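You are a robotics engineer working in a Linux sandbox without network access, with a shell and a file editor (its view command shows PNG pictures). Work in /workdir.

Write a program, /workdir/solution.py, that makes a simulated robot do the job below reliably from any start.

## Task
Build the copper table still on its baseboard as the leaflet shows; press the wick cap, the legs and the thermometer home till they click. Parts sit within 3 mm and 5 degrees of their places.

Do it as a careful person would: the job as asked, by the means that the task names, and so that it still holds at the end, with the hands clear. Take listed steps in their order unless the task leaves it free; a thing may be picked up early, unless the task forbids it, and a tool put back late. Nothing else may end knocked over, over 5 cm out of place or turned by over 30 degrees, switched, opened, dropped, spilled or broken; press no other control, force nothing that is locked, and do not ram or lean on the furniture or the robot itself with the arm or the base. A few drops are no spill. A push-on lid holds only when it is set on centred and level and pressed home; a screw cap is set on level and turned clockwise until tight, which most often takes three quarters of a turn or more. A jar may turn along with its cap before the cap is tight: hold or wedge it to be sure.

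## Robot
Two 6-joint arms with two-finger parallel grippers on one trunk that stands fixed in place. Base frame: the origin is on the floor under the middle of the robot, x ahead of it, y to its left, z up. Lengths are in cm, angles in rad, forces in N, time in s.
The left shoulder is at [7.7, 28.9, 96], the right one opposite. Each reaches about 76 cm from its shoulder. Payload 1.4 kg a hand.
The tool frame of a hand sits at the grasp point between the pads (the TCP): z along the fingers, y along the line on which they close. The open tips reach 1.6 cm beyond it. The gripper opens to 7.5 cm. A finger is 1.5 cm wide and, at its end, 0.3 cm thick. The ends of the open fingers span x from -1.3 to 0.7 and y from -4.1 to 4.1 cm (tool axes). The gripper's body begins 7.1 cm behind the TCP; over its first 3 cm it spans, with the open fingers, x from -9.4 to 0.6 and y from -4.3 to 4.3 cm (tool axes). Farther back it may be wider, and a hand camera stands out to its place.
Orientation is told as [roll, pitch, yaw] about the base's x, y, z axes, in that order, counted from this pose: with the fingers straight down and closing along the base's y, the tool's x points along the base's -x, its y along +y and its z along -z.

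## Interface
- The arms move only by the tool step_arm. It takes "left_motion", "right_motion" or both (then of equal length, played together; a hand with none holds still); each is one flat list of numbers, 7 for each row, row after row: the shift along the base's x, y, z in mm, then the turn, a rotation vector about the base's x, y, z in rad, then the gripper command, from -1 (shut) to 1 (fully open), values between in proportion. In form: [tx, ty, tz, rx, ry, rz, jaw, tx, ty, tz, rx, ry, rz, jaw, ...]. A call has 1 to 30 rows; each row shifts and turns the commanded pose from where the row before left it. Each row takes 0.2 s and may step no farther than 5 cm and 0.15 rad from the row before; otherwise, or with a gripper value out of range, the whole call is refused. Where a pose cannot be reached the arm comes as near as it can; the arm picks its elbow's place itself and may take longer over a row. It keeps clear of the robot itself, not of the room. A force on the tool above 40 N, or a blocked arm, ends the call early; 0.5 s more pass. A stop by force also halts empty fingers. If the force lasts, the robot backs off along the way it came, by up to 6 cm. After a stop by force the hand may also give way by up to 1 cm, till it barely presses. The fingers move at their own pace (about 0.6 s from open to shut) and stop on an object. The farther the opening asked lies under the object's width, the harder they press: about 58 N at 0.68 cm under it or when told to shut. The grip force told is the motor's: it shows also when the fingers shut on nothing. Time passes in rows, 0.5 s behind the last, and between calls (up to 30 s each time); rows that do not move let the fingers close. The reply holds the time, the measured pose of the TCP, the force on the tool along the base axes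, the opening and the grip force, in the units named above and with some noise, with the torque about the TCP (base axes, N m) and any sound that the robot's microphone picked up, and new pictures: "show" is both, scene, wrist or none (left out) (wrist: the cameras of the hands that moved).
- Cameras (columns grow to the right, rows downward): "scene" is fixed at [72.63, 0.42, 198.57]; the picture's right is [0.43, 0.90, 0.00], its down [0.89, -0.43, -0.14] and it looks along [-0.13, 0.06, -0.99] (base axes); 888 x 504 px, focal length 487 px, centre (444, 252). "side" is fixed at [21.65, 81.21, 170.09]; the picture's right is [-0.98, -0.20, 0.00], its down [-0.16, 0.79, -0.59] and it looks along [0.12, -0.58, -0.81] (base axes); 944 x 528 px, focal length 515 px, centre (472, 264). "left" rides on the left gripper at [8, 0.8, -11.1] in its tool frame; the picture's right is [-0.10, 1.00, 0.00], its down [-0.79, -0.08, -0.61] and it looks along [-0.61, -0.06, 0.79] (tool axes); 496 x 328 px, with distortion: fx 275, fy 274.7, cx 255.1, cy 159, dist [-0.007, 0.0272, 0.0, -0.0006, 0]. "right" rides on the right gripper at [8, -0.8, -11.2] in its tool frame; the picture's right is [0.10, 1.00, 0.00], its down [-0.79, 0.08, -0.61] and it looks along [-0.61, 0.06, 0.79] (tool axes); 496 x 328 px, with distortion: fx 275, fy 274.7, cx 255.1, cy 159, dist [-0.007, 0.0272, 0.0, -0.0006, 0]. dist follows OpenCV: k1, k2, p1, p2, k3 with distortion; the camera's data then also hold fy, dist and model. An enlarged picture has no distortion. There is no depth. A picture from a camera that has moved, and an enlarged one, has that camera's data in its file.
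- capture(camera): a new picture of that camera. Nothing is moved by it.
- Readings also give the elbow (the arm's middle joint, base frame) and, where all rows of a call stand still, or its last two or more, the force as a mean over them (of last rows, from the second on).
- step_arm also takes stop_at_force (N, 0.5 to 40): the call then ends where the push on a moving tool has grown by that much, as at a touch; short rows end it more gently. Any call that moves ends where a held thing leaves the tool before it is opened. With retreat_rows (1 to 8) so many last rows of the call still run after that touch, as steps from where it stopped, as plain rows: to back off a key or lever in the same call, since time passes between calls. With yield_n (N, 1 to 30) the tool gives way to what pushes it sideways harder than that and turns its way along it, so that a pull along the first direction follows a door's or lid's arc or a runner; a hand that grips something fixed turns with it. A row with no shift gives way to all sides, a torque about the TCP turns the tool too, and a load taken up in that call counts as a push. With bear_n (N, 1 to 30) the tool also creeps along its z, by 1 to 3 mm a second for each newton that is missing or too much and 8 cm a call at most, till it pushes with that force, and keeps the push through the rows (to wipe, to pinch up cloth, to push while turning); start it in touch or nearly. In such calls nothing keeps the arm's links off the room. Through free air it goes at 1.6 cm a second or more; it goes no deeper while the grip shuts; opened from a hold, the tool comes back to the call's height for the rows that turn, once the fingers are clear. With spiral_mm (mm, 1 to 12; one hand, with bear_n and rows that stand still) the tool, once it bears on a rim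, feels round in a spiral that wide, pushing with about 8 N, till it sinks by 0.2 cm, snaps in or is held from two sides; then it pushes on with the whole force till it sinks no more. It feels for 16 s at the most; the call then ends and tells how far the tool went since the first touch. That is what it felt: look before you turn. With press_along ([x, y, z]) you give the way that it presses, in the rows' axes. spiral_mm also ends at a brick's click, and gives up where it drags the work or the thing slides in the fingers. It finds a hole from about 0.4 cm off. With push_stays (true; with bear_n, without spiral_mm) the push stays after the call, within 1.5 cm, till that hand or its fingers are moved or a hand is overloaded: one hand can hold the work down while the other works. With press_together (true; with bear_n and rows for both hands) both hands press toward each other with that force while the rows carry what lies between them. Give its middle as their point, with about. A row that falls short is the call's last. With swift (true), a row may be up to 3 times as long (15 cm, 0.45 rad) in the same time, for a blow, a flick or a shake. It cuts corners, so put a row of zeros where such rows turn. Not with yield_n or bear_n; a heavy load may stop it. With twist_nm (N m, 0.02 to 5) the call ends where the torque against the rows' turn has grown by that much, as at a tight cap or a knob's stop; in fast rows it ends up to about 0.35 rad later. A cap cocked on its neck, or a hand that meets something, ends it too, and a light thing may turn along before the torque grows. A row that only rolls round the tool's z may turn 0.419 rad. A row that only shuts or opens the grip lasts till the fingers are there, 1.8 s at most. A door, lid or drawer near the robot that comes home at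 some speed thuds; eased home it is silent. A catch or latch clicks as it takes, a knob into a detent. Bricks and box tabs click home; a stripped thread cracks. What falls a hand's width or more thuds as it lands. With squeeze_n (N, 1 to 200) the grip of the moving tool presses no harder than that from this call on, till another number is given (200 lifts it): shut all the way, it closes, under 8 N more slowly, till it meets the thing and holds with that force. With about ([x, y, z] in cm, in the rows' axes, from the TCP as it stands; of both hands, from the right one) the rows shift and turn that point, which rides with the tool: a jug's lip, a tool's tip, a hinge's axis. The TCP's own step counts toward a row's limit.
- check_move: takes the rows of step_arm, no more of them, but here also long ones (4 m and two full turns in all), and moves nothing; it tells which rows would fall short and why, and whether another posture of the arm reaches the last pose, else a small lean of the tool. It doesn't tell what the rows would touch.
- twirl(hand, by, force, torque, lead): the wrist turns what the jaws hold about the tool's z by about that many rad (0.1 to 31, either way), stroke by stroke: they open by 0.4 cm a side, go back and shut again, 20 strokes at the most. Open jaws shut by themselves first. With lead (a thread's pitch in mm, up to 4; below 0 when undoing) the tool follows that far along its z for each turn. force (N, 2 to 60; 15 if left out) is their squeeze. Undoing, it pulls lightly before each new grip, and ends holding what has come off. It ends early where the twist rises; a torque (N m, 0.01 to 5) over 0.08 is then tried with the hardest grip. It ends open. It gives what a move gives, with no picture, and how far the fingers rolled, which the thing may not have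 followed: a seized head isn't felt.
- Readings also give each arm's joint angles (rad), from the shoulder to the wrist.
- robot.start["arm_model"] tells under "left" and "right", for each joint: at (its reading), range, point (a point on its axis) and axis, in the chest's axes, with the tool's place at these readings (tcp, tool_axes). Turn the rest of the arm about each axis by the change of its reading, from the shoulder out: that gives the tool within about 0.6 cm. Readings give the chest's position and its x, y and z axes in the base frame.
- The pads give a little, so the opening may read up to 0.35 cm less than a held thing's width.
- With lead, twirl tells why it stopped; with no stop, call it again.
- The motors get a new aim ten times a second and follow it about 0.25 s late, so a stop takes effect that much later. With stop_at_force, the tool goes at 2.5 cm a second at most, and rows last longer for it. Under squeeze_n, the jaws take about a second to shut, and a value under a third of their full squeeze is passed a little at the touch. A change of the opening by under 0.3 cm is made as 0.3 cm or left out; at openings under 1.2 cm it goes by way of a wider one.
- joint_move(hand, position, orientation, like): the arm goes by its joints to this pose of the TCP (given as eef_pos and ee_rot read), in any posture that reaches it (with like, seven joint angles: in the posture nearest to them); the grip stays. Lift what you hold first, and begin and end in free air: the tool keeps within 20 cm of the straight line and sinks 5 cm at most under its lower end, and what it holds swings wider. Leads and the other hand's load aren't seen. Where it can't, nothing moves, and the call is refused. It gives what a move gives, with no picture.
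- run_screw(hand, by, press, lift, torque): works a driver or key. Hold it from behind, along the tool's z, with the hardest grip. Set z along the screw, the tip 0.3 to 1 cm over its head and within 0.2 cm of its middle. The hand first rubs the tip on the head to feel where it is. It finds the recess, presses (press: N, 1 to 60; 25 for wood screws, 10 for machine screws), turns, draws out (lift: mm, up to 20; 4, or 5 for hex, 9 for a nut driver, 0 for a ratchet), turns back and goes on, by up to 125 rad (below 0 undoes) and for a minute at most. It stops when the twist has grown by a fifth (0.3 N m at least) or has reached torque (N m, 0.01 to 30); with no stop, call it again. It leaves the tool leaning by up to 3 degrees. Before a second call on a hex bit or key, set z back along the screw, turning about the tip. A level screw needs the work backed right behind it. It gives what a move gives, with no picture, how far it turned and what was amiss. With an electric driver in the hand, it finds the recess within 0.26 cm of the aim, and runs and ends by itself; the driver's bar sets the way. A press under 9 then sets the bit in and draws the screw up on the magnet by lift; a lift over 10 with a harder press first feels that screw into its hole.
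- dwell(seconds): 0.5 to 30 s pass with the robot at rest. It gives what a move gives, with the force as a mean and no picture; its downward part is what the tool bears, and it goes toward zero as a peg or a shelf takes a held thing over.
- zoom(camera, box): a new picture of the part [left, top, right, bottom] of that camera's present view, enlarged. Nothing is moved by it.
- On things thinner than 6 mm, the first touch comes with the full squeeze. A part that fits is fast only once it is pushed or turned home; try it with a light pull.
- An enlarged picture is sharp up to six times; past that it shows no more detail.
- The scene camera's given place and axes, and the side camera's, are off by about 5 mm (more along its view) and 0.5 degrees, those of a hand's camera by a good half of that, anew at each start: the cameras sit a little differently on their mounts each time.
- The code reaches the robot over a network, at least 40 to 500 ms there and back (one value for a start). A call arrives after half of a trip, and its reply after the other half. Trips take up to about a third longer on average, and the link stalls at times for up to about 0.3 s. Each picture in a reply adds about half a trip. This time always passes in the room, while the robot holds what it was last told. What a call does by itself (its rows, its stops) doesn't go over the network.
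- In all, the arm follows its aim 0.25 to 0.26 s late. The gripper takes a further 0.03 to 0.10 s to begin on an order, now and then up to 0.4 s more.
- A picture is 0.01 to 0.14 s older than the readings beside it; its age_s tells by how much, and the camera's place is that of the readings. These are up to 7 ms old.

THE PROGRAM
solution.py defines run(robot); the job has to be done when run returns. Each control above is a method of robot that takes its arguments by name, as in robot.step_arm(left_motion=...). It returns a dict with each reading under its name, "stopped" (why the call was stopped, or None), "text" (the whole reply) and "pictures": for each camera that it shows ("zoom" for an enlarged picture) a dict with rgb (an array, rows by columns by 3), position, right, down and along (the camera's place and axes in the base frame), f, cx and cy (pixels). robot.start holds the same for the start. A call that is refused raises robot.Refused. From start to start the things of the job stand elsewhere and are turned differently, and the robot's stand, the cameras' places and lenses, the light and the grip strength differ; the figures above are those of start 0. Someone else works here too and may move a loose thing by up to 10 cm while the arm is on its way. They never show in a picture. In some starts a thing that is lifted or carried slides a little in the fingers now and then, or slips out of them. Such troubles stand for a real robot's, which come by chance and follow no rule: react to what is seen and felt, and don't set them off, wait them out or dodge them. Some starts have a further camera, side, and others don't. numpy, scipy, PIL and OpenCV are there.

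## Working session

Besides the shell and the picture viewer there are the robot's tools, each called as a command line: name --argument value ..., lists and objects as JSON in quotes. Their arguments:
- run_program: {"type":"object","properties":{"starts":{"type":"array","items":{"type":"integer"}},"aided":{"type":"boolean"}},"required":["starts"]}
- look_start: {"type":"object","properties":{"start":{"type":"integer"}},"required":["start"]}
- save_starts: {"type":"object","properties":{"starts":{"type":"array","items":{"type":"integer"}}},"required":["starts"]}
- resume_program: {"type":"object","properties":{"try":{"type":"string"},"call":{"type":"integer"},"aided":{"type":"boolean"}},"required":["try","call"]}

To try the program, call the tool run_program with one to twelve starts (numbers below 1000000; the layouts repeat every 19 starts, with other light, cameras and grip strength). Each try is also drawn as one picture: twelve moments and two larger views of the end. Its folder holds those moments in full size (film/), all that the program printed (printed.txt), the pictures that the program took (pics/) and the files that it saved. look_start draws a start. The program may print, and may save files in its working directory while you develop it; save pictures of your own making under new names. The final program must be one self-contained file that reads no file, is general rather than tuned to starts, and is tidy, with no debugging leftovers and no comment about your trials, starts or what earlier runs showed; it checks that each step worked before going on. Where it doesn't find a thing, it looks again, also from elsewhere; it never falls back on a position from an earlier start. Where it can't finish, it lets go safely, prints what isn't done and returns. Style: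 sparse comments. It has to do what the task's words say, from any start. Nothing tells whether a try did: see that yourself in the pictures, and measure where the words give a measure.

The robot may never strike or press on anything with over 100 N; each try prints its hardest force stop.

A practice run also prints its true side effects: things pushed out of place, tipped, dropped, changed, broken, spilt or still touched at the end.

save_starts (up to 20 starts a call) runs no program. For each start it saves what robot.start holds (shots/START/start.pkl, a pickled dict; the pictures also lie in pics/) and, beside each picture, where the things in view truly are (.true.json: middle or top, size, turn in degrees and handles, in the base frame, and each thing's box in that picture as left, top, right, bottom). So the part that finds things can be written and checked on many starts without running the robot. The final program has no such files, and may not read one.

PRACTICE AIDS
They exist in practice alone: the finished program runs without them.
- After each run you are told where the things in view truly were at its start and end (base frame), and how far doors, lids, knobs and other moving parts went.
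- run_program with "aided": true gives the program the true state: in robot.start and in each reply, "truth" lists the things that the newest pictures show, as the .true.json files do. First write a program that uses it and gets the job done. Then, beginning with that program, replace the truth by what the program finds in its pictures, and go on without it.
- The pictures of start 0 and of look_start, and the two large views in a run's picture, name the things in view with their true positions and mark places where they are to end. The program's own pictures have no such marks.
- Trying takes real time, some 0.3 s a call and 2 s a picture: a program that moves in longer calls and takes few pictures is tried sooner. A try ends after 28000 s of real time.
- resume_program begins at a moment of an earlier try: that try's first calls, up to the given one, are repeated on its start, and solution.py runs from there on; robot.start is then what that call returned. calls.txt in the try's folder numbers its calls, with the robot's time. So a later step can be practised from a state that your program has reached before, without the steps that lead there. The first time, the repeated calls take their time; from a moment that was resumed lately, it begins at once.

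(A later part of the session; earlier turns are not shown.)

```bash
cd /workdir; cat src/i_cell.py src/h_survey.py
```

```text
# ---------------------------------------------------------------- the two arms at the table

PARK = {"left": np.array([1.45, -0.25, 1.95, 1.3, 0, 0]), "right": np.array([-1.45, -0.25, 1.95, 1.3, 0, 0])}
CLEAR = 0.3


class Cell:
    def __init__(self, robot):
        self.link = Link(robot)
        self.arms = [Arm(self.link, name) for name in HANDS]
        self.fixed = [Camera(self.link, name) for name in ("scene", "side") if name in robot.start["pictures"]]
        self.things = [Body(kind) for kind in CORES for _ in range(3 if kind == "leg" else 1)]
        self.board, self.corners, self.calibrated = self.named("baseboard"), None, False

    def other(self, arm):
        return self.arms[arm is self.arms[0]]

    def named(self, kind):
        return next(body for body in self.things if body.kind == kind)

    def besides(self, *bodies):
        return [body for body in self.things if body.local is not None and body not in bodies]

    def hiding(self, camera, *but):
        """The solids that may stand between a camera and the given bodies."""
        return solids(b for b in self.besides(*but) if b.sure) + [s for arm in self.arms for s in screens(arm, arm is camera)]

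    def travel(self, arm, q):
        room, part = Room(solids(self.besides(arm.load)), self.other(arm)), arm.load
        way = room.route(arm, q, arm.width, (part.shape, part.local)) if part else room.route(arm, q, arm.jaw)
        arm.refuge = None
        arm.follow(way)
        if np.abs(q - arm.q).max() > 0.03:
            arm.follow([q])
        arm.refuge = arm.T

    def park(self, *arms):
        for arm in arms or sorted(self.arms, key=lambda arm: -arm.T[2, 3]):
            if np.abs(PARK[arm.name] - arm.q).max() > 0.15:
                self.travel(arm, PARK[arm.name])
            arm.drift, arm.refuge = arm.stand, None

    def register(self, camera, focus, radius, *but, doubt=0.2):
        """A picture of the room round a point, with the camera's place corrected by what it sees of the still."""
        view, F, still = camera.look(focus, radius), pose(focus), [b for b in self.besides(*but) if self.board.bears(b)]
        group = sorted([(b.shape, inv(F) @ b.T) for b in still], key=lambda g: norm(apply(g[1], g[0].centre)))
        fit = seek([view], group, F, belief(doubt, 0.3), self.hiding(camera, *still))
        view.tied = fit.score > 0.25 and fit.count > 60
        if view.tied:
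            camera.drift, view.T = F @ inv(fit.T) @ camera.drift, F @ inv(fit.T) @ view.T
        return view

    def watch(self, arm, postures, eyes, part, placed, focus, own, hiding):
        """Takes a hand to the posture from which it best sees a part from across the line of sight `own`, if it can."""
        sight = unit(focus - eyes)
        score = norm(np.cross(sight, own), axis=1) * np.minimum(norm(sight[:, :2], axis=1) + 0.2, 1) - 0.004 * norm(focus - eyes, axis=1)
        score = score * 0.6 ** failed(arm, postures)
        best = np.argsort(-score)[:30]
        for i in best:
            P = part.shape.edges(placed, eyes[i], 0.4)[0]
            seen = ~np.any([shape.hides(To, P, eyes[i]) for shape, To in hiding], 0)
            score[i] *= np.average(seen, weights=1 / (3 + norm(P - focus, axis=1)))
        room = Room(solids(self.besides()), self.other(arm))
        for i in best[np.argsort(-score[best])][:4]:
            try:
                way = room.route(arm, postures[i], arm.jaw)
            except Mishap:
                continue
            arm.follow(way)
            return True
        return False

    def lookouts(self, wanted):
        """The fixed cameras, then the hands' cameras over one place after another."""
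        for camera in self.fixed:
            if self.board.sure:
                self.register(camera, self.board.centre, 20, doubt=1)
            whole = camera.whole()
            view, arms = camera.mosaic(whole), [solid for arm in self.arms for solid in screens(arm)]
            if camera.before:
                yield camera, Changes(view, camera.before, whole, [(b.shape, b.before) for b in wanted if b.before is not None], arms)
            yield camera, Survey(view)
        if self.calibrated or not self.board.sure:
            places = [body.centre for body in self.besides() if not body.sure]
            for point in places + [np.array([x, y, TABLE]) for x in (40, 66) for y in (42, 12, -12, -42)]:
                arm = self.arms[int(point[1] < 0)]
                postures, eyes = vantages(arm, Room(solids(self.besides()), self.other(arm)), point, (28, 38), TABLE + 14)
                if len(postures) and not arm.load:
                    self.travel(arm, postures[np.argmax(unit(eyes - point)[:, 2])])
                    yield arm, Survey(arm.whole())
                    self.park(arm)

    def examine(self, part, fits, eye):
        """Looks at a part from near by and from the side, and takes the fit that this bears out best."""
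        shape, T = part.shape, fits[0].T
        point, own = apply(T, shape.centre), unit(apply(T, shape.centre) - eye)
        part.put(T)
        for arm in self.arms[::1 if point[1] > 0 else -1]:
            room, hiding = Room(solids(self.besides()), self.other(arm)), solids(self.besides(part))
            if not arm.load and self.watch(arm, *vantages(arm, room, point, (24, 31, 39), TABLE + 11), part, T, point, own, hiding):
                break
        else:
            return
        view, hiding, best = arm.look(point, shape.radius + 3.5), self.hiding(arm, part), 0
        self.park(arm)
        for fit in [fit for fit in fits if norm(apply(fit.T, shape.centre) - point) < shape.radius + 1][:5]:
            F = pose(apply(fit.T, shape.centre))
            doubt = np.linalg.inv(fit.info + belief(2, 12)) + np.linalg.inv(belief([0.3, 0.3, 1], 2, rot(swing(EZ, own))))
            near = seek([view], [(shape, inv(F) @ fit.T)], F, np.linalg.inv(doubt), hiding)
            worth = near.score + 0.5 * fit.score - 0.005 * near.strain
            if near.score > CLEAR and worth > best:
                part.put(grounded(shape, near.T @ inv(F) @ fit.T, 0.35))
                best, part.sure = worth, True
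        if part.sure and part.kind == "cooler":
            part.put(respun([view], part, hiding))

    def find(self, body, camera, survey):
        """Places a thing by its best fit in a survey."""
        kind, known, ring = body.kind, body.local is not None, self.named("ring")
        riders = {b: inv(body.T) @ b.T for b in self.besides(body) if body.bears(b)}
        if kind == "block" and not known:
            riders = dict(zip((b for b in self.things if b.kind == "leg"), (pose([x, 0, 0.6]) for x in PEGS)))
        extras, others = [(b.shape, L) for b, L in riders.items()], self.hiding(camera, body, *riders)
        fits = [refine(survey.view, [(body.shape, np.eye(4)), *extras], body.T, 0.4, 2, others)] if known else []
        if kind == "rest" and ring.sure and ring.parent is None:
            fits.append(best_spin([survey.view], kind, shifted(ring.T, EZ * (TABLE - ring.T[2, 3])), others, SPANS[kind]))
        if known or kind != "leg":
            fits += survey.find(kind, as_laid_out(kind), others, extras)
        if self.calibrated and kind in KIT:
            for rests in [as_fallen(kind)] + [as_leaning(kind)] * isinstance(survey, Changes):
                if max((fit.score for fit in fits), default=0) < 0.6:
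                    fits += survey.find(kind, rests, others)
        ranked = sorted(fits, key=merit, reverse=True)
        if not fits:
            return
        fit = ranked[0]
        stays = body.parent and norm(fit.T[:3] - body.T[:3], axis=0)[2:] @ [5, 1] < 0.8
        if body.parent and self.board.bears(body) and fit.score < 0.45:
            body.sure = fits[0].score > 0.12 or fits[0].count < 25
        elif self.calibrated and kind in KIT and not stays:
            if fit.score > 0.25:
                body.clicked = False
                self.examine(body, ranked, survey.view.eye)
        elif fit.score > max(0.2, body.clarity):
            if not stays:
                body.put(fit.T)
            turn = np.sqrt(np.linalg.inv(fit.info + belief(1, 20))[5, 5])
            body.clarity, body.sure = fit.score, fit.score > 0.32 and (stays or kind not in ("ring", "cooler") or turn < 1.3 * DEG)
            for rider in [] if known else riders:
                rider.parent, rider.local, rider.sure = body, riders[rider], True

    def search(self):
        """Looks for whatever is not surely placed, from one camera after another."""
        wanted = [body for body in self.things if not body.sure]
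        for body in wanted:
            body.clarity = 0
        for camera, survey in self.lookouts(wanted) if wanted else ():
            if self.corners is None:
                self.corners = survey.corners
            for body in wanted:
                if not body.sure:
                    self.find(body, camera, survey)
            if all(body.sure for body in wanted if body.kind != "rest"):
                break
        for body in wanted:
            body.sure, body.clarity = body.sure or self.calibrated and body.clarity > 0, 0
        self.park()
        if self.calibrated and all(body.sure for body in self.besides()):
            for camera in self.fixed:
                camera.before = camera.whole()
            for body in self.besides():
                body.before = body.T

    def glance(self):
        """Checks with the scene camera that each thing is still where it was."""
        camera, view = self.fixed[0], None
        for body in sorted((b for b in self.besides() if b.sure and not b.clicked and not isinstance(b.parent, Arm)), key=lambda b: b.centre[1]):
            if view is None or view.holds(view.project(apply(body.T, body.shape.points))).mean() < 0.9:
                view = camera.look(body.centre + max(18 - body.shape.radius, 0) * EY, 26)
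            fit = refine(view, [(body.shape, np.eye(4))], body.T, 0.3, 1, self.hiding(camera, body))
            moved = norm(apply(fit.T, body.shape.centre) - body.centre) > (0.5 if body is self.board else 1)
            if fit.count > 25:
                body.sure, body.clarity = fit.score > max(0.13, 0.6 * body.clarity) and not moved, fit.score

    def calibrate(self):
        """Looks at the baseboard from several sides and works out the offsets of the arms and of their stand."""
        board, sights, x, middle = self.board, [], np.zeros(30), pose(self.board.T[:3, 3])
        first, drifts, corners = [(b, b.T) for b in self.besides() if not b.parent], [c.drift for c in self.fixed], self.corners
        doubt = np.r_[np.tile(np.r_[np.array([1, 1, 1, 3, 3, 3]) * DEG, np.full(3, 0.3), np.full(3, 0.3 * DEG)], 2),
                      1.5, 1.5, 0.7, 0.5 * DEG, DEG, 2 * DEG]

        def misses(x):
            level = np.array([0, 0, 1, 1, 1, 0])
            stand, table = (nudged(middle, x[24:] * mask) @ inv(middle) for mask in (level, 1 - level))
            for arm, own in zip(self.arms, x[:24].reshape(2, 12)):
                arm.bias, arm.mount, arm.stand, arm.drift = own[:6], nudged(arm.given_mount, own[6:]), stand, stand
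            for body, T in first:
                body.put(table @ T)
            for camera, drift in zip(self.fixed, drifts):
                camera.drift, self.corners = table @ drift, apply(table, corners)
            out = [W @ gap(T @ inv(stand @ forward(arm.name, arm.true(raw)) @ arm.mount) @ board.T @ inv(L), seen)
                   for arm, raw, T, L, seen, W in sights]
            return np.r_[np.ravel([r / (1 + r @ r / 30) ** 0.25 for r in out]), x / doubt]

        misses(x)
        for arm in self.arms:
            postures, eyes = vantages(arm, Room(solids(self.besides()), self.other(arm)), board.centre, (25, 33, 42), TABLE + 16)
            apart, good = 0.02 * eyes[:, 2] - norm(postures[:, 4:], axis=1), 0
            for i in range(min(9, len(postures))):
                q = postures[np.argmax(apart)]
                apart = np.minimum(apart if i else np.inf, norm((postures - q) * [1.5, 1.5, 1.5, 1, 1, 0.6], axis=1))
                self.travel(arm, q)
                view = arm.zoom((70, 0), (426, 235))
                F, wide = pose(view.eye), 3.5 if good == 0 else 2 if good < 3 else 0.8
                along, L = unit(board.centre - view.eye), inv(F) @ board.T
                guesses = [nudged(F, np.r_[along * a, along * b * DEG] * wide) for a in (-0.5, 0, 0.5) for b in (-1.4, -0.7, 0, 0.7, 1.4)]
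                fit = seek([view], [(board.shape, L)], F, belief(0.6 * wide, wide), self.hiding(arm, board), guesses)
                if fit.score > 0.35 and fit.count > 150:
                    spread = np.linalg.inv(fit.info + belief(9, 30)) + np.linalg.inv(belief(0.06, 0.08))
                    sights.append((arm, arm.motors() + arm.loose, view.T, L, fit.T, np.linalg.cholesky(np.linalg.inv(spread)).T))
                    for _ in range(3):
                        r = misses(x)
                        J = np.array([misses(x + d) - r for d in np.diag(doubt) / 100]).T * 100
                        x = x - doubt * np.linalg.lstsq(J, r, rcond=None)[0]
                    misses(x)
                    good += 1
                if good == 6:
                    break
            if good < 3:
                raise Mishap("the %s hand's camera does not find the baseboard" % arm.name)
            self.park(arm)
        self.glance()
        self.calibrated = board.sure
        return np.mean(misses(x) ** 2)

# ---------------------------------------------------------------- finding things on the table

# For each thing, the plainest first: a point in its thickest part, and a radius that it covers there from any side.
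CORES = {"leaflet": ((0, 3, 5), 3.5), "baseboard": ((0, 0, 1.8), 5), "block": ((0, 0, 2), 2), "ring": ((0, 0, 0), 3),
         "boiler": ((0, 0, 4), 3), "head": ((0, 0, 3.3), 2.3), "cooler": ((0, 0, 7), 1.2), "sieve": ((0, 0, 1.8), 1.4),
         "burner": ((0, 0, 1.5), 1.4), "cap": ((0, 0, 1), 0.7), "coil": ((0, 0, 4.8), 0.8), "thermometer": ((0, 0, 5), 0.3),
         "leg": ((0, 0, 5), 0.25), "glass": ((0, 0, 2.3), 0), "rest": ((0, 0, 1), 3)}
SPANS = {"ring": 120, "rest": 180, "cooler": 360, "coil": 360}
ROUND = ("burner", "cap", "leg", "boiler", "sieve", "glass", "thermometer")
ON_SIDE = rot(90 * DEG * EY)


def resting(kind, R):
    """The pose on the table with this turn, with the thing's core over the origin."""
    core = R @ CORES[kind][0]
    return pose([-core[0], -core[1], TABLE - (0 if R[2, 2] == 1 else (SHAPES[kind].cloud @ R[2]).min())], R)


def as_laid_out(kind):
    if kind == "coil":
        return [resting(kind, ON_SIDE @ rot(roll * EZ)) for roll in (0, np.pi)]
    if kind == "thermometer":
        return [resting(kind, rot(tilt * DEG * EY)) for tilt in (90, 99, 72)]
    return [shifted(resting(kind, np.eye(3)), EZ * (1.8 if kind == "ring" else 0))]


@functools.lru_cache
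def as_fallen(kind):
    """All the poses in which a part can come to rest."""
    cloud, i = SHAPES[kind].cloud, np.arange(3000)
    z = 1 - (2 * i + 1) / len(i)
    ups = np.r_[[EZ, -EZ], np.c_[np.sqrt(1 - z * z) * np.cos(2.4 * i), np.sqrt(1 - z * z) * np.sin(2.4 * i), z]]
    height = -((cloud[ConvexHull(cloud).vertices] - cloud.mean(0)) @ ups.T).min(0)
    stable, kept = height <= height[cKDTree(ups).query(ups, 25)[1]].min(1), []
    for up in ups[stable][np.argsort(height[stable])]:
        alike = [abs(np.arccos(u[2]) - np.arccos(up[2])) < 0.25 if kind in ROUND + ("ring", "coil") else u @ up > 0.9 for u in kept]
        if not any(alike):
            kept.append(up)
    return [resting(kind, rot(np.pi * EX) if up[2] == -1 else rot(swing(up, EZ))) for up in kept[:5]]


def as_leaning(kind):
    rolls, step = {"head": (6, 20), "coil": (2, 15)}.get(kind, (1, 15))
    return [resting(kind, rot(tilt * DEG * EY) @ rot(roll * 2 * np.pi / rolls * EZ))
            for tilt in range(15, 90 if kind == "ring" else 180, step) for roll in range(rolls)]


def grounded(shape, T, most):
    """The pose put down on the table, if it is that near."""
    high = apply(T, shape.cloud)[:, 2].min() - TABLE
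    return shifted(T, -high * EZ) if high < most else T


def as_set_down(kind):
    """The poses in which a part may be left on the table, the handiest first."""
    return ([] if kind == "leg" else as_laid_out(kind)[:1]) + as_fallen(kind)[:1 if kind == "leg" else 3]


def doubt_at_rest(T, shift, turn):
    """The belief in the pose of a thing that stands, or lies and may have rolled."""
    if abs(T[2, 2]) > 0.97:
        return belief([shift, shift, 0.12], [0.6, 0.6, turn])
    side = unit(np.cross(EZ, T[:3, 2]))
    doubt = belief([shift, shift, 0.15], [0.6, 4, turn], np.c_[np.cross(side, EZ), side, EZ])
    roll = np.r_[0, 0, 0, T[:3, 2]] * 6 * turn * DEG
    return np.linalg.inv(np.linalg.inv(doubt) + np.outer(roll, roll))


def merit(fit):
    return fit.total - 0.25 * fit.count


def refine(view, group, T, shift, turn, others):
    """The fit of a thing at rest near the pose T."""
    shape = group[0][0]
    F = pose(apply(T, shape.centre))
    L = inv(F) @ T
    fit = seek([view.around(F[:3, 3], shape.radius + 2 + 3 * shift)], [(s, L @ M) for s, M in group], F, doubt_at_rest(T, shift, turn), others)
    fit.T = fit.T @ L
    return fit


def best_spin(views, kind, T, others, span):
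    """The fit of a nearly round thing, turned about its own axis by up to half the span either way."""
    shape, prior = SHAPES[kind], belief(0.1, [0.4, 0.4, 4], T[:3, :3])
    views = [view.around(apply(T, shape.centre), shape.radius + 3) for view in views]
    return max((Fit(views, [(shape, np.eye(4))], T @ spin(a * DEG), prior, others, (6, 3)) for a in np.arange(-span / 2, span / 2, 8)), key=merit)


def respun(views, part, others):
    """The pose of a nearly round part, turned about its axis if that fits the pictures clearly better."""
    now, best = (best_spin(views, part.kind, part.T, others, span) for span in (16, 360))
    return part.T @ spin(heading((inv(part.T) @ best.T)[:, 0])) if merit(best) > merit(now) + 4 else part.T


def within(corners, P, margin):
    sides = ConvexHull(corners[:, :2]).equations
    return (P[..., :2] @ sides[:, :2].T + sides[:, 2]).max(-1) < margin


class Survey:
    """Searches a picture for things that stand out from the table's own colour."""

    def __init__(self, view):
        self.view = view
        self.pixel = norm(view.on_plane(view.c, TABLE) - view.eye) / view.f
        self.flat = view.smaller(max(1, 0.15 / self.pixel))
        tint = np.diff(np.log(cv2.GaussianBlur(self.flat.rgb, (0, 0), 1) + 8.0), axis=2)
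        uv = self.flat.project(np.reshape(np.mgrid[28:66, -50:51, TABLE:TABLE + 1], (3, -1)).T)
        samples = tint[tuple(uv[self.flat.holds(uv)].astype(int).T[::-1])]
        for _ in range(3):
            colour = np.median(samples, 0)
            samples = samples[norm(samples - colour, axis=1) <= np.percentile(norm(samples - colour, axis=1), 75)]
        bare = cv2.morphologyEx(np.uint8(norm(tint - colour, axis=2) < 0.11), cv2.MORPH_OPEN, np.ones((5, 5)))
        _, labels, stats, _ = cv2.connectedComponentsWithStats(bare)
        self.bare = labels == 1 + np.argmax(stats[1:, cv2.CC_STAT_AREA])
        corners = cv2.convexHull(np.argwhere(self.bare)[:, ::-1].astype(np.int32))
        self.inside = cv2.fillConvexPoly(np.zeros_like(bare), corners, 1) > 0
        self.corners = self.flat.on_plane(corners[:, 0], TABLE)

    def covered(self, things):
        mask = np.zeros(self.bare.shape, np.uint8)
        for shape, T in things:
            for solid in shape.solids:
                for piece in solid.pieces():
                    if apply(inv(self.flat.T) @ T, piece)[:, 2].min() > 1:
                        cv2.fillConvexPoly(mask, cv2.convexHull(self.flat.project(apply(T, piece)).astype(np.int32)), 1)
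        return cv2.dilate(mask, np.ones((5, 5))) > 0

    def known(self, others):
        return self.covered(others)

    def spots(self, radius, known, height, apart):
        """Places where a core of this radius may be."""
        depth = cv2.distanceTransform(np.uint8(~known & ~(self.bare & (radius > 0))), cv2.DIST_L2, 5)
        near = cv2.dilate(np.uint8(self.inside), np.ones((21, 21))) > 0
        uv = np.argwhere(near & (depth > 0))[::3, ::-1]
        P = self.flat.on_plane(uv, height)
        ok = depth[uv[:, 1], uv[:, 0]] * norm(P - self.flat.eye, axis=1) / self.flat.f >= radius
        P = P[ok & within(self.corners, P, 1.5) & (norm(P[:, :2] - [6, 0], axis=1) < 105)] * [1, 1, 0]
        spots = []
        while len(P):
            close = np.abs(P - P[0]).max(1) <= 2 * apart
            close &= np.abs(P - P[close].min(0)).max(1) <= 2 * apart
            spots.append((P[close].min(0) + P[close].max(0)) / 2)
            P = P[~close] if close.any() else P[1:]
        return spots

    def find(self, kind, rests, others, extras=()):
        """The best fits of a thing anywhere on the table."""
        shape, known, found = SHAPES[kind], self.known(others), []
        group, pixel = [(shape, np.eye(4)), *extras], np.clip(shape.radius / 30, 0.15, 0.7)
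        view, reach = self.view.smaller(max(1, pixel / self.pixel)), max(4, shape.radius / 2)
        window = int(reach / pixel) + 4
        free = np.pad(cv2.resize(np.float32(~known), tuple(view.size), interpolation=cv2.INTER_AREA), window)
        maps = [m * free for m in view.edge_maps(window)]
        for rest in rests:
            core, count = apply(rest, CORES[kind][0]), int(np.clip(2 * shape.radius / pixel, 24, 60))
            if kind in ROUND + ("ring",):
                count = int(count * norm(rest[2, :2])) + 1
            for spot in self.spots(CORES[kind][1], known, core[2], reach):
                guesses = pose(spot) @ spin(np.arange(count) * 2 * np.pi / count) @ rest
                for score, T, shift in hunt(view, maps, group, guesses, window)[:12]:
                    at = view.on_plane(view.project(spot + core) + shift, core[2])
                    found.append((score, shifted(T, at - spot - core)))
        fits, tried = [], []
        for _, T in sorted(found, key=lambda c: -c[0]):
            if len(fits) < 6 and all(norm(gap(T, U) * [1, 1, 1, 3, 3, 3]) > 1.2 for U in tried) and self.stands_out(kind, T, known):
                tried.append(T)
                fits.append(refine(self.view, group, T, 2.5 * pixel, 5, others))
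        if kind in SPANS:
            fits = sorted(fits, key=merit)[-3 if kind == "coil" else -1:]
            fits = [refine(self.view, group, best_spin([self.view], kind, fit.T, others, SPANS[kind]).T, 0.2, 2, others) for fit in fits]
        return fits

    def stands_out(self, kind, T, known):
        """Whether a thing at this pose is on the table, and covers something that is not yet accounted for."""
        P = apply(T, SHAPES[kind].points)
        foot, uv = P[P[:, 2] < P[:, 2].min() + 1], self.flat.project(P)
        u, v = uv[self.flat.holds(uv)].astype(int).T
        odd = np.sum(self.inside[v, u] & ~self.bare[v, u] & ~known[v, u]) / len(P)
        plain = len(u) == len(P) and kind in ("glass", "cooler") and np.mean(known[v, u]) < 0.6
        return plain and np.mean(within(self.corners, foot, 0.5)) > 0.9 or odd > 0.17


class Changes(Survey):
    """Searches only where the picture differs from an earlier one, and where the lost things were then."""

    def __init__(self, view, before, after, lost, arms):
        super().__init__(view)
        change = np.log(cv2.GaussianBlur(np.float32(after.rgb), (0, 0), 1) + 8) - np.log(cv2.GaussianBlur(np.float32(before.rgb), (0, 0), 1) + 8)
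        change = norm(change - cv2.GaussianBlur(change, (0, 0), 3), axis=2)
        fresh = cv2.resize(change, self.bare.shape[::-1]) > max(0.03, 5 * np.median(change))
        fresh = cv2.morphologyEx(np.uint8(fresh & ~self.covered(arms)), cv2.MORPH_OPEN, np.ones((2, 2)))
        self.fresh = (cv2.erode(cv2.dilate(fresh, np.ones((25, 25))), np.ones((17, 17))) > 0) | self.covered(lost)

    def known(self, others):
        return ~self.fresh

    def spots(self, radius, *rest):
        return super().spots(0, *rest)

    def stands_out(self, kind, T, known):
        uv = self.flat.project(apply(T, SHAPES[kind].points))
        u, v = uv[self.flat.holds(uv)].astype(int).T
        return np.sum(self.fresh[v, u]) > 0.45 * len(uv)
```

```bash
cd /workdir; cat src/f_arm.py src/g_room.py src/e_kin.py
```

```text
# ---------------------------------------------------------------- cameras and arms

# For each joint: the dead band of its friction and the slack of its gears (rad), and its stiffness (N m / rad).
FRICTION = np.array([2.2, 11, 4.2, 2.8, 2.8, 2.8]) * 1e-3
SLACK = np.array([2.4, 0.5, 0.3, 0.2, 0.5, 0.7]) * 1e-3
STIFF = np.array([76, 76, 76, 11, 9.5, 9.5])
OPEN = 7.5


class Mishap(Exception):
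    """A step did not go as meant."""


class Link:
    """The robot, its newest readings and the clicks that it has heard."""

    def __init__(self, robot):
        self.robot, self.start, self.readings, self.clicks = robot, robot.start, dict(robot.start), 0

    def call(self, control, **arguments):
        try:
            reply = getattr(self.robot, control)(**arguments)
        except self.robot.Refused as refusal:
            raise Mishap("a call was refused: %s" % refusal)
        self.clicks += any(line.startswith("heard") and ("snap" in line or "click" in line) for line in reply["text"].splitlines())
        if control == "step_arm":
            self.readings.update(reply)
        return reply


class Camera:
    """A fixed camera; `drift` corrects its given place."""

    def __init__(self, link, name):
        self.link, self.name, self.drift, self.before = link, name, np.eye(4), None
        self.lens = View(link.start["pictures"][name])

    def placed(self, given=None):
        return self.drift @ self.lens.T

    def zoom(self, lo, hi):
        pic = self.link.call("zoom", camera=self.name, box=[int(x) for x in (*lo, *hi)])["pictures"]["zoom"]
        return View(pic, self.placed(camera_pose(pic)))

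    def look(self, point, radius):
        """An enlarged picture of the room round a point."""
        lens, p = self.lens, apply(inv(self.placed()), point)
        depth = max(p[2], 1.0)
        half = lens.size * np.clip(radius * lens.f * norm(p) / depth ** 2 / lens.size[1], 1 / 12, 0.5)
        middle = np.clip(lens.c + lens.f * p[:2] / depth, half, lens.size - half)
        return self.zoom(middle - half, middle + half)

    def whole(self):
        pic = self.link.call("capture", camera=self.name)["pictures"][self.name]
        return View(pic, self.placed(camera_pose(pic)))

    def mosaic(self, whole):
        """The whole view again, pieced together from nine enlarged pictures."""
        rgb, f, c = cv2.resize(whole.rgb, None, fx=3, fy=3, interpolation=cv2.INTER_CUBIC), 3 * whole.f, 3 * whole.c + 1
        for corner in itertools.product(range(3), repeat=2):
            lo, hi = whole.size * corner // 3, whole.size * np.add(corner, 1) // 3
            tile, patch = self.zoom(lo, hi), rgb[3 * lo[1]:3 * hi[1], 3 * lo[0]:3 * hi[0]]
            M = np.c_[f / tile.f * np.eye(2), c - f / tile.f * tile.c - 3 * lo]
            sharp = cv2.warpAffine(tile.rgb, M, patch.shape[1::-1], flags=cv2.INTER_CUBIC, borderMode=cv2.BORDER_REPLICATE)
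            patch[:] = np.clip(sharp * (patch.mean((0, 1)) + 1) / (sharp.mean((0, 1)) + 1), 0, 255)
        return View(dict(rgb=rgb, f=f, cx=c[0] + 0.5, cy=c[1] + 0.5), whole.T)


def sag(q):
    """How far the links bend under their own weight, unseen by the motors."""
    upper, fore, hand = np.moveaxis(np.sin(np.cumsum(q[..., 1:4], -1) - [0, CRANK, CRANK]), -1, 0)
    sideways = 0.3 * np.sin(q[..., 4]) * np.cos(q[..., 1:4].sum(-1) - CRANK)
    return DEG * np.stack([0 * hand, 0.43 * upper + 0.26 * (fore - 1), 0.36 * (fore - 1) + 0.15 * hand, 0.6 * hand, sideways, 0 * hand], -1)


class Arm(Camera):
    """Works in true poses: `bias`, `mount` and `drift` correct what the motors and the camera's data tell.

    `lead` is how far each joint's command is ahead of its motor, `loose` how far its link is.
    """

    def __init__(self, link, name):
        super().__init__(link, name)
        self.jaw, self.stand, self.load, self.refuge, self.shunned = OPEN, np.eye(4), None, None, []
        self.bias, self.lead, self.loose = np.zeros((3, 6))
        self.mount = self.given_mount = inv(read_pose(link.start, name)) @ self.lens.T

    def motors(self, given=None):
        read = read_pose(self.link.readings, self.name) if given is None else given @ inv(self.given_mount)
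        return inverse(self.name, read)[0]

    def true(self, raw):
        return raw + self.bias + sag(raw)

    def raw(self, q):
        return q - self.bias - sag(q - self.bias)

    @property
    def q(self):
        return self.true(self.motors() + self.loose)

    @property
    def T(self):
        return self.drift @ forward(self.name, self.q)

    @property
    def width(self):
        return self.link.readings[self.name + "_grip_width"]

    def placed(self, given=None):
        return self.drift @ forward(self.name, self.true(self.motors(given) + self.loose)) @ self.mount

    def solve(self, T):
        q, slack = inverse(self.name, inv(self.drift) @ T)
        raw = self.raw(q)
        stretch = np.minimum(slack + 0.02, (raw[..., 2] - CRANK - 0.12) / 4)
        return q, np.minimum(stretch, np.minimum(raw - LOW, HIGH - raw).min(-1))

    def send(self, aims, **options):
        """One row for each set of joint commands; tells whether the robot took them all as given."""
        taken = True
        for i in range(0, len(aims), 30):
            before, part = self.motors(), aims[i:i + 30]
            poses = forward(self.name, np.vstack([before + self.lead, part]))
            rows = np.c_[gap(poses[:-1], poses[1:]) * [10, 10, 10, 1, 1, 1], np.full(len(part), self.jaw / 3.75 - 1)]
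            reply = self.link.call("step_arm", **{self.name + "_motion": rows.ravel().tolist()}, **options)
            self.loose = np.clip(self.loose + before - self.motors(), -SLACK, SLACK)
            self.lead = np.zeros(6) if reply["stopped"] else part[-1] - self.motors()
            if reply["stopped"]:
                raise Mishap("the %s arm was stopped: %s" % (self.name, reply["stopped"]))
            if "leant on" in reply["text"]:
                raise Mishap("the %s arm has touched something" % self.name)
            taken &= "out of reach" not in reply["text"]
        return taken

    def steer(self, aim, pace=0.02):
        start = self.motors() + self.lead
        return self.send(np.linspace(start, aim, int(np.abs(aim - start).max() / pace) + 3)[1:])

    def settle(self, before):
        """After a move in free air, a joint that has turned is led by just its dead band."""
        moved = self.motors() - before
        self.lead = np.where(np.abs(moved) > 0.0035, FRICTION * np.sign(moved), np.clip(self.lead, -FRICTION, FRICTION))

    def play(self, path, free=True):
        """One row for each posture; a joint that turns back is first led across its dead band."""
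        path, band, before = np.vstack([self.q, path]), FRICTION + SLACK, self.motors()
        sides = [np.clip((self.lead - self.loose) / band, -1, 1)]
        for d in np.diff(path, axis=0):
            sides.append(np.clip(sides[-1] + d / 0.003, -1, 1))
        if (np.abs(self.lead) > 0.035).any():
            self.steer(before + FRICTION * sides[0])
        self.send((self.raw(path) + band * np.array(sides))[1:])
        if free:
            self.settle(before)
            far = np.ptp(path, axis=0) > 0.03
            self.loose, self.lead = np.where(far, -SLACK * sides[-1], self.loose), np.where(far, FRICTION * sides[-1], self.lead)

    def line(self, T, free=True):
        start = self.T
        d = gap(start, T)
        n = int(max(norm(d[:3]) / 1.0, norm(d[3:]) / 0.06)) + 1
        q, slack = self.solve(np.array([nudged(start, d * (i + 1) / n) for i in range(n)]))
        if slack.min() < -0.03:
            raise Mishap("a pose is out of the %s arm's reach" % self.name)
        self.play(q, free)

    def trim(self, T, point=PAD):
        """A fine move for a point of the tool; a joint that would bring more doubt than gain stays still."""
        weights, before = 1 / np.r_[0.03, 0.03, 0.1, np.full(3, 0.45 * DEG)], self.motors()
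        J, miss = (rates(self.name, self.q, point) * weights).T, gap(self.T @ pose(point), T @ pose(point)) * weights
        used = np.array(list(itertools.product((0, 1), repeat=6)))
        d = np.linalg.pinv(J * used[:, None]) @ miss * used
        aims = np.where(used, self.loose + d + (FRICTION + SLACK) * np.sign(d), 0.6 * self.lead)
        doubt = used * norm(J, axis=0) * (0.0003 + 0.15 * np.abs(aims - d - self.lead))
        self.steer(before + aims[np.argmin(((d @ J.T - miss) ** 2 + doubt ** 2).sum(1))], 0.003)
        self.settle(before)

    def reach(self, T, within=0.1, tries=4):
        """Goes straight to a pose, then takes out what the soft joints leave."""
        for i in range(tries):
            off = norm(gap(self.T, T) * [1, 1, 0.7, 8, 8, 8])
            if off > within * (1 + 0.4 * i):
                self.line(T) if off > 0.6 else self.trim(T)

    def lower(self, depth, step):
        """Goes straight down in short steps; tells whether nothing held the hand up."""
        start = self.T
        for down in np.linspace(0, depth, int(abs(depth) / step) + 2)[1:]:
            self.line(shifted(start, -down * EZ), False)
            if self.T[2, 3] - start[2, 3] + down > 0.6:
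                return False
        return True

    def pressing(self, q, force):
        """The commands that push straight down: each joint is led on by as much as its share of the force bends it."""
        bend = rates(self.name, q, PAD)[..., 2] * -force / 100 / STIFF
        return self.raw(q) + bend + np.clip(bend, -FRICTION, FRICTION)

    def bear(self, T, force):
        return self.steer(self.pressing(self.solve(T)[0], force))

    def stroke(self, T, force):
        """Pushes down firmly for a moment and lets off again."""
        q, rise = self.solve(T)[0], np.linspace(3, force, int(force / 2.5))
        return self.send([self.pressing(q, f) for f in (*rise[1:], force, force, *rise[::-1])])

    def relax(self):
        """Takes off whatever push the hand's readings show."""
        for _ in range(5):
            force, torque = (np.array(self.link.readings[self.name + key]) for key in ("_contact_force", "_torque"))
            if norm(force) < 7:
                break
            self.lead = -rates(self.name, self.q, np.zeros(3)) @ np.r_[force / 100, torque] / STIFF
            self.steer(self.motors() + 0.25 * self.lead)
        self.lead = np.zeros(6)

    def follow(self, postures):
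        """Goes through the postures, easing into and out of each."""
        path, u = [self.q], np.linspace(0, 1, 40)
        for q in postures:
            T = forward(self.name, path[-1] + np.outer(u, q - path[-1]))
            d = gap(T[:-1], T[1:])
            rows = np.r_[0, np.cumsum(np.maximum(norm(d[:, :3], axis=1) / 4.0, norm(d[:, 3:], axis=1) / 0.12))]
            pace = np.r_[0.4, np.ones(int(rows[-1])), 0.45, 0.15]
            path += list(path[-1] + np.outer(np.interp(np.cumsum(pace) / pace.sum() * rows[-1], rows, u), q - path[-1]))
        self.play(path[1:])

    def grip(self, width, **options):
        self.jaw = float(np.clip(width, 0, OPEN))
        self.send(np.tile(self.motors() + self.lead, (4, 1)), **options)
        if self.load is None:
            self.lead = np.clip(self.lead, -FRICTION, FRICTION)

# ---------------------------------------------------------------- things, and the room between them

class Body:
    """A thing whose pose is kept relative to what carries it; `clarity` is how well it showed when last seen."""

    def __init__(self, kind, T=None):
        self.kind, self.shape, self.parent, self.local = kind, SHAPES[kind], None, T
        self.sure, self.clarity, self.clicked, self.width, self.before = False, 0, False, 0, None

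    def put(self, T, parent=None):
        self.parent, self.local = parent, T if parent is None else inv(parent.T) @ T

    def bears(self, body):
        return body is self or isinstance(body.parent, Body) and self.bears(body.parent)

    @property
    def T(self):
        return self.local if self.parent is None else self.parent.T @ self.local

    @property
    def centre(self):
        return apply(self.T, self.shape.centre)


def solids(bodies):
    return [(body.shape, body.T) for body in bodies]


def finger_section(z):
    """How thick a finger is, and where its back edge lies."""
    return (np.interp(z, [-7.1, -4.3, -1.5, -0.8, 1.6], [2.65, 1.84, 0.67, 0.55, 0.3]),
            np.interp(z, [-5.5, -4.3, 1.6], [-9.4, -5.8, -0.7]))


def finger_balls():
    for z in (1.45, 1, 0.5, 0, -0.55, -1.15, -1.8, -2.6, -3.5, -4.6, -6):
        thick, back = finger_section(z)
        for x in np.linspace(back + thick / 2, 0.7 - thick / 2, int((0.7 - back) / max(0.6, 0.8 * thick)) + 2):
            yield from ((x, side * thick / 2, z, thick / 2) for side in (-1, 1))


FINGERS = np.array(list(finger_balls()))
PALM = np.array([(x, y, -8.6, 2) for x in (-7.9, -5.5, -3.2, -0.9) for y in (-2.8, 0, 2.8)]
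                + [(-4.4, 0, z, 3.6) for z in (-12, -15, -18)] + [(-8, 0, -13, 2.8)]
                + [(x, 0, -12, 1.5) for x in (0.5, 2.5, 4.5, 6.5)] + [(8.6, y, -11.9, 2.3) for y in (-0.7, 0.7)])
# Spheres along the arm: between which two points of its skeleton, how far along, and their radius.
BONES = ([(0, 1, u, 4.8) for u in (0.65, 0.85, 1)] + [(2, 3, u, 4.8) for u in np.linspace(0, 1, 7)]
         + [(3, 4, 0.5, 4.6), (3, 4, 1, 4.4), (3, 5, 0.7, 4), (3, 5, 1, 4.7)])
LINKS = np.array([np.eye(6)[[a, b]].T @ [1 - u, u] for a, b, u, _ in BONES])
RADII = np.r_[FINGERS[:, 3], PALM[:, 3], np.array(BONES)[:, 3]]
SPREAD = np.outer(np.r_[np.sign(FINGERS[:, 1]), np.zeros(len(PALM))], EY) / 2
GLOBE = unit([p for p in itertools.product(np.linspace(-1, 1, 5), repeat=3) if max(map(abs, p)) == 1])
TRUNK = cKDTree(Shape(box((-10, -45, 79), (18.2, 45, 88)), box((-10, -12, 88), (6, 12, 150)),
                      *[Lathe([(0, 88), (7, 88), (7, 99), (4, 103), (0, 103)], p[:2]) for p in ROOT.values()], grain=1.5).cloud)


def skeleton(name, q):
    """The tool's pose; the shoulder, the elbow, the forearm's two ends, the wrist and the motor on top of it."""
    T, joints, axes = chain(name, q)
    _, shoulder, elbow, end, wrist, _ = np.moveaxis(joints, -2, 0)
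    crank = elbow + 0.057 * (end - elbow) + 0.231 * np.cross(end - elbow, axes[..., 1, :])
    return T, np.stack([shoulder, elbow, crank, end, wrist, wrist + 5.5 * axes[..., 4, :]], -2)


def balls(arm, q, width):
    """The middles of spheres that wrap the fingers, the hand and the arm."""
    T, points = skeleton(arm.name, q)
    hand = np.r_[FINGERS, PALM][:, :3] + np.multiply.outer(width, SPREAD)
    return apply(arm.drift, np.concatenate([apply(T, hand), LINKS @ points], -2))


def trunk_gap(arm, q):
    return (TRUNK.query(balls(arm, q, 4)[..., 80:, :], distance_upper_bound=9)[0] - RADII[80:]).min(-1)


@functools.lru_cache
def gripper(width):
    fingers = [Hull([(x, side * (width / 2 + u), z) for z in span for u in (-0.03, finger_section(z)[0] + 0.08)
                     for x in (0.78, finger_section(z)[1] - 0.08)])
               for side in (-1, 1) for span in ((1.5, -1.5), (-1.5, -5.5, -7.1))]
    return Shape(*fingers, box((-9.4, -4.3, -10.1), (0.6, 4.3, -7.1)), grain=2)


def screens(arm, own=False, q=None, width=None):
    """What an arm hides from a camera."""
    T, points = skeleton(arm.name, arm.q if q is None else q)
    out = [(gripper(round(arm.width if width is None else width, 1)), arm.drift @ T)]
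    if not own:
        lens = apply(T, [(-4.4, 0, -12), (8, 0, -12), (9, 0, -12)])
        links = Tube(np.r_[points, lens[:1]], 4.3)
        out.append((Shape(links, Tube(lens[:2], 0.9), Tube(lens[1:], 2.1), grain=3), arm.drift))
    return out


class Room:
    """Tells how much room an arm has among the given solids and the other arm."""

    def __init__(self, things, other=None, q=None):
        clouds = [apply(T, shape.cloud) for shape, T in things] + [TRUNK.data]
        if other is not None:
            P = balls(other, other.q if q is None else q, other.width)
            wide = RADII[:, None, None] + 3.2
            clouds.append(thinned((P[:, None] + wide * GLOBE).reshape(-1, 3), 1.2))
        self.tree = cKDTree(np.concatenate(clouds), balanced_tree=False, compact_nodes=False)

    def around(self, P, r, most):
        d = self.tree.query(P, distance_upper_bound=np.max(r) + most)[0]
        return np.minimum((np.minimum(d, P[..., 2] - TABLE + 0.1) - r).min(-1), most)

    def gaps(self, arm, q, width, load=None):
        """The room left round the fingers, round the rest of the arm and round what it carries."""
        P, cuts = balls(arm, q, width), (0, 80, len(FINGERS), len(RADII) - len(LINKS), len(RADII))
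        tips, roots, palm, links = (self.around(P[..., a:b, :], RADII[a:b], 2) for a, b in zip(cuts, cuts[1:]))
        carried = 2 + 0 * tips
        if load is not None:
            shape, local = load
            carried = self.around(apply(arm.drift @ forward(arm.name, q) @ local, shape.points), 0.2, 2)
        return np.stack([np.minimum(tips, roots), np.minimum(palm, links), carried], -1)

    def passes(self, arm, start, end, width, load, least):
        """Whether the straight way between two postures keeps the room asked for, less so near its ends."""
        length = np.abs(end - start) @ [55, 55, 45, 28, 20, 12]
        u = np.linspace(0, 1, int(length / 1.2) + 3)[1:-1, None]
        need = np.minimum(np.minimum(least[0] + 0.1 * u * length, least[1] + 0.1 * (1 - u) * length), least[2])
        q = start + u * (end - start)
        return all((self.gaps(arm, q[k::5], width, load) >= need[k::5]).all() for k in range(min(5, len(q))))

    def route(self, arm, goal, width, load=None):
        """Postures to pass on a clear way to the goal."""
        ends = np.array([arm.q, goal])
        rng = np.random.default_rng(0)
        raised = [q + lift * np.array([0, -1, bend, -bend / 2, 0, 0]) for q in ends for lift in (0.1, 0.2, 0.35, 0.55) for bend in (0, 1)]
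        between = ends[0] + rng.uniform(-0.1, 1.1, (90, 1)) * (goal - ends[0]) + rng.normal([0, -0.25, 0.1, 0, 0, 0], 0.25, (90, 6))
        nodes = np.r_[raised, between]
        nodes = nodes[arm.solve(arm.drift @ forward(arm.name, nodes))[1] > 0.03]
        nodes = np.r_[ends, nodes]
        room = self.gaps(arm, nodes, width, load)
        for wanted in (1.7, 0.9, 0.4):
            least = np.minimum(room - 0.15, wanted)
            cost, known = norm((nodes[:, None] - nodes) * [1.4, 1.4, 1, 0.7, 0.5, 0.4], axis=2) + 0.1, set()
            tight = np.r_[False, False, room[2:].min(1) < wanted]
            cost[tight], cost[:, tight] = np.inf, np.inf
            for _ in range(120):
                far, before = dijkstra(cost, indices=1, return_predecessors=True)
                if np.isinf(far[0]):
                    break
                way = [0]
                while way[-1] != 1:
                    way.append(before[way[-1]])
                for i, j in zip(way, way[1:]):
                    if (i, j) not in known and not self.passes(arm, nodes[i], nodes[j], width, load, (least[i], least[j], wanted)):
                        cost[i, j] = cost[j, i] = np.inf
                        break
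                    known.add((i, j))
                else:
                    return nodes[way[1:]]
        raise Mishap("there is no clear way for the %s arm" % arm.name)

# ---------------------------------------------------------------- the arms' geometry

HANDS = ("left", "right")
DOWN = np.diag([-1.0, 1, -1])
ROOT = {"left": np.array([6.0, 30, 96]), "right": np.array([6.0, -30, 96])}
UPPER, FORE, CRANK, WRIST, SHOULDER = 26.4, 25.224, 0.2402, 7.4, 2.0
TIP, PAD = np.array([4.4, 0, 16.61]), np.array([0, 0, 0.6])
LOW = np.array([-2.5, -1.53, 0.04, -1.535, -1.535, -2.059])
HIGH = np.array([2.5, 2.05, 3.05, 1.535, 1.535, 2.059])


def tool(yaw, lean=0.0, roll=0.0):
    """Tool axes: the camera looks toward `yaw`, and the fingers lean forward from straight down."""
    yaw, lean, roll = np.broadcast_arrays(yaw, lean, roll)
    return Rotation.from_euler("xyz", np.stack([roll, -lean, yaw], -1)).as_matrix() @ DOWN


def chain(hand, q):
    """The tool's pose, and a point on each joint's axis with that axis."""
    h, a, b, c, t, r = np.moveaxis(np.asarray(q, float), -1, 0)[..., None]
    out, side = np.cos(h) * EX + np.sin(h) * EY, np.cos(h) * EY - np.sin(h) * EX
    ray = lambda angle: out * np.sin(angle) + EZ * np.cos(angle)
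    shoulder = ROOT[hand] + SHOULDER * out
    elbow = shoulder + UPPER * ray(a)
    wrist = elbow + FORE * ray(a + b - CRANK)
    d, up = ray(a + b + c), ray(a + b + c - np.pi / 2)
    centre = wrist + WRIST * d
    z, y = d * np.cos(t) + side * np.sin(t), side * np.cos(t) - d * np.sin(t)
    x = y * np.sin(r) - up * np.cos(r)
    R = np.stack([x, np.cross(z, x), z], -1)
    points = np.stack([ROOT[hand] + 0 * out, shoulder, elbow, wrist, centre, centre], -2)
    return pose(centre + R @ TIP, R), points, np.stack([EZ + 0 * out, side, side, side, up, z], -2)


def forward(hand, q):
    return chain(hand, q)[0]


def rates(hand, q, point):
    """The shift of a point of the tool, and the tool's turn, for each joint's turn."""
    T, joints, axes = chain(hand, q)
    return np.concatenate([np.cross(axes, (T[..., :3, :3] @ point + T[..., :3, 3])[..., None, :] - joints), axes], -1)


def inverse(hand, T):
    """Joint angles for tool poses, and how far (rad) they stay from the limits; below 0 is out of reach."""
    x, z = T[..., :3, 0], T[..., :3, 2]
    dot = lambda u, v: (u * v).sum(-1)
    C = T[..., :3, 3] - T[..., :3, :3] @ TIP - ROOT[hand]
    h = heading(C)
    out, side = np.stack([np.cos(h), np.sin(h), 0 * h], -1), np.stack([-np.sin(h), np.cos(h), 0 * h], -1)
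    t = np.arcsin(np.clip(dot(z, side), -1, 1))
    pitch = np.arctan2(dot(z, out), z[..., 2]) % (2 * np.pi)
    u, w = dot(C, out) - SHOULDER - WRIST * np.sin(pitch), C[..., 2] - WRIST * np.cos(pitch)
    span = np.hypot(u, w)
    bend = np.arccos(np.clip((span ** 2 - UPPER ** 2 - FORE ** 2) / (2 * UPPER * FORE), -1, 1))
    a = np.arctan2(u, w) - np.arctan2(FORE * np.sin(bend), UPPER + FORE * np.cos(bend))
    up = EZ * np.sin(pitch)[..., None] - out * np.cos(pitch)[..., None]
    r = np.arctan2(dot(x, np.cross(up, z)), -dot(x, up))
    q = np.stack([h, a, bend + CRANK, pitch - a - bend - CRANK, t, r], -1)
    slack = np.minimum(np.minimum(q - LOW, HIGH - q).min(-1), (UPPER + FORE - 0.3 - span) / 12)
    return q, np.minimum(slack, (dot(C, out) - 8) / 20)


def read_pose(reply, hand):
    return pose(reply[hand + "_eef_pos"], Rotation.from_euler("xyz", reply[hand + "_ee_rot"]).as_matrix() @ DOWN)
```

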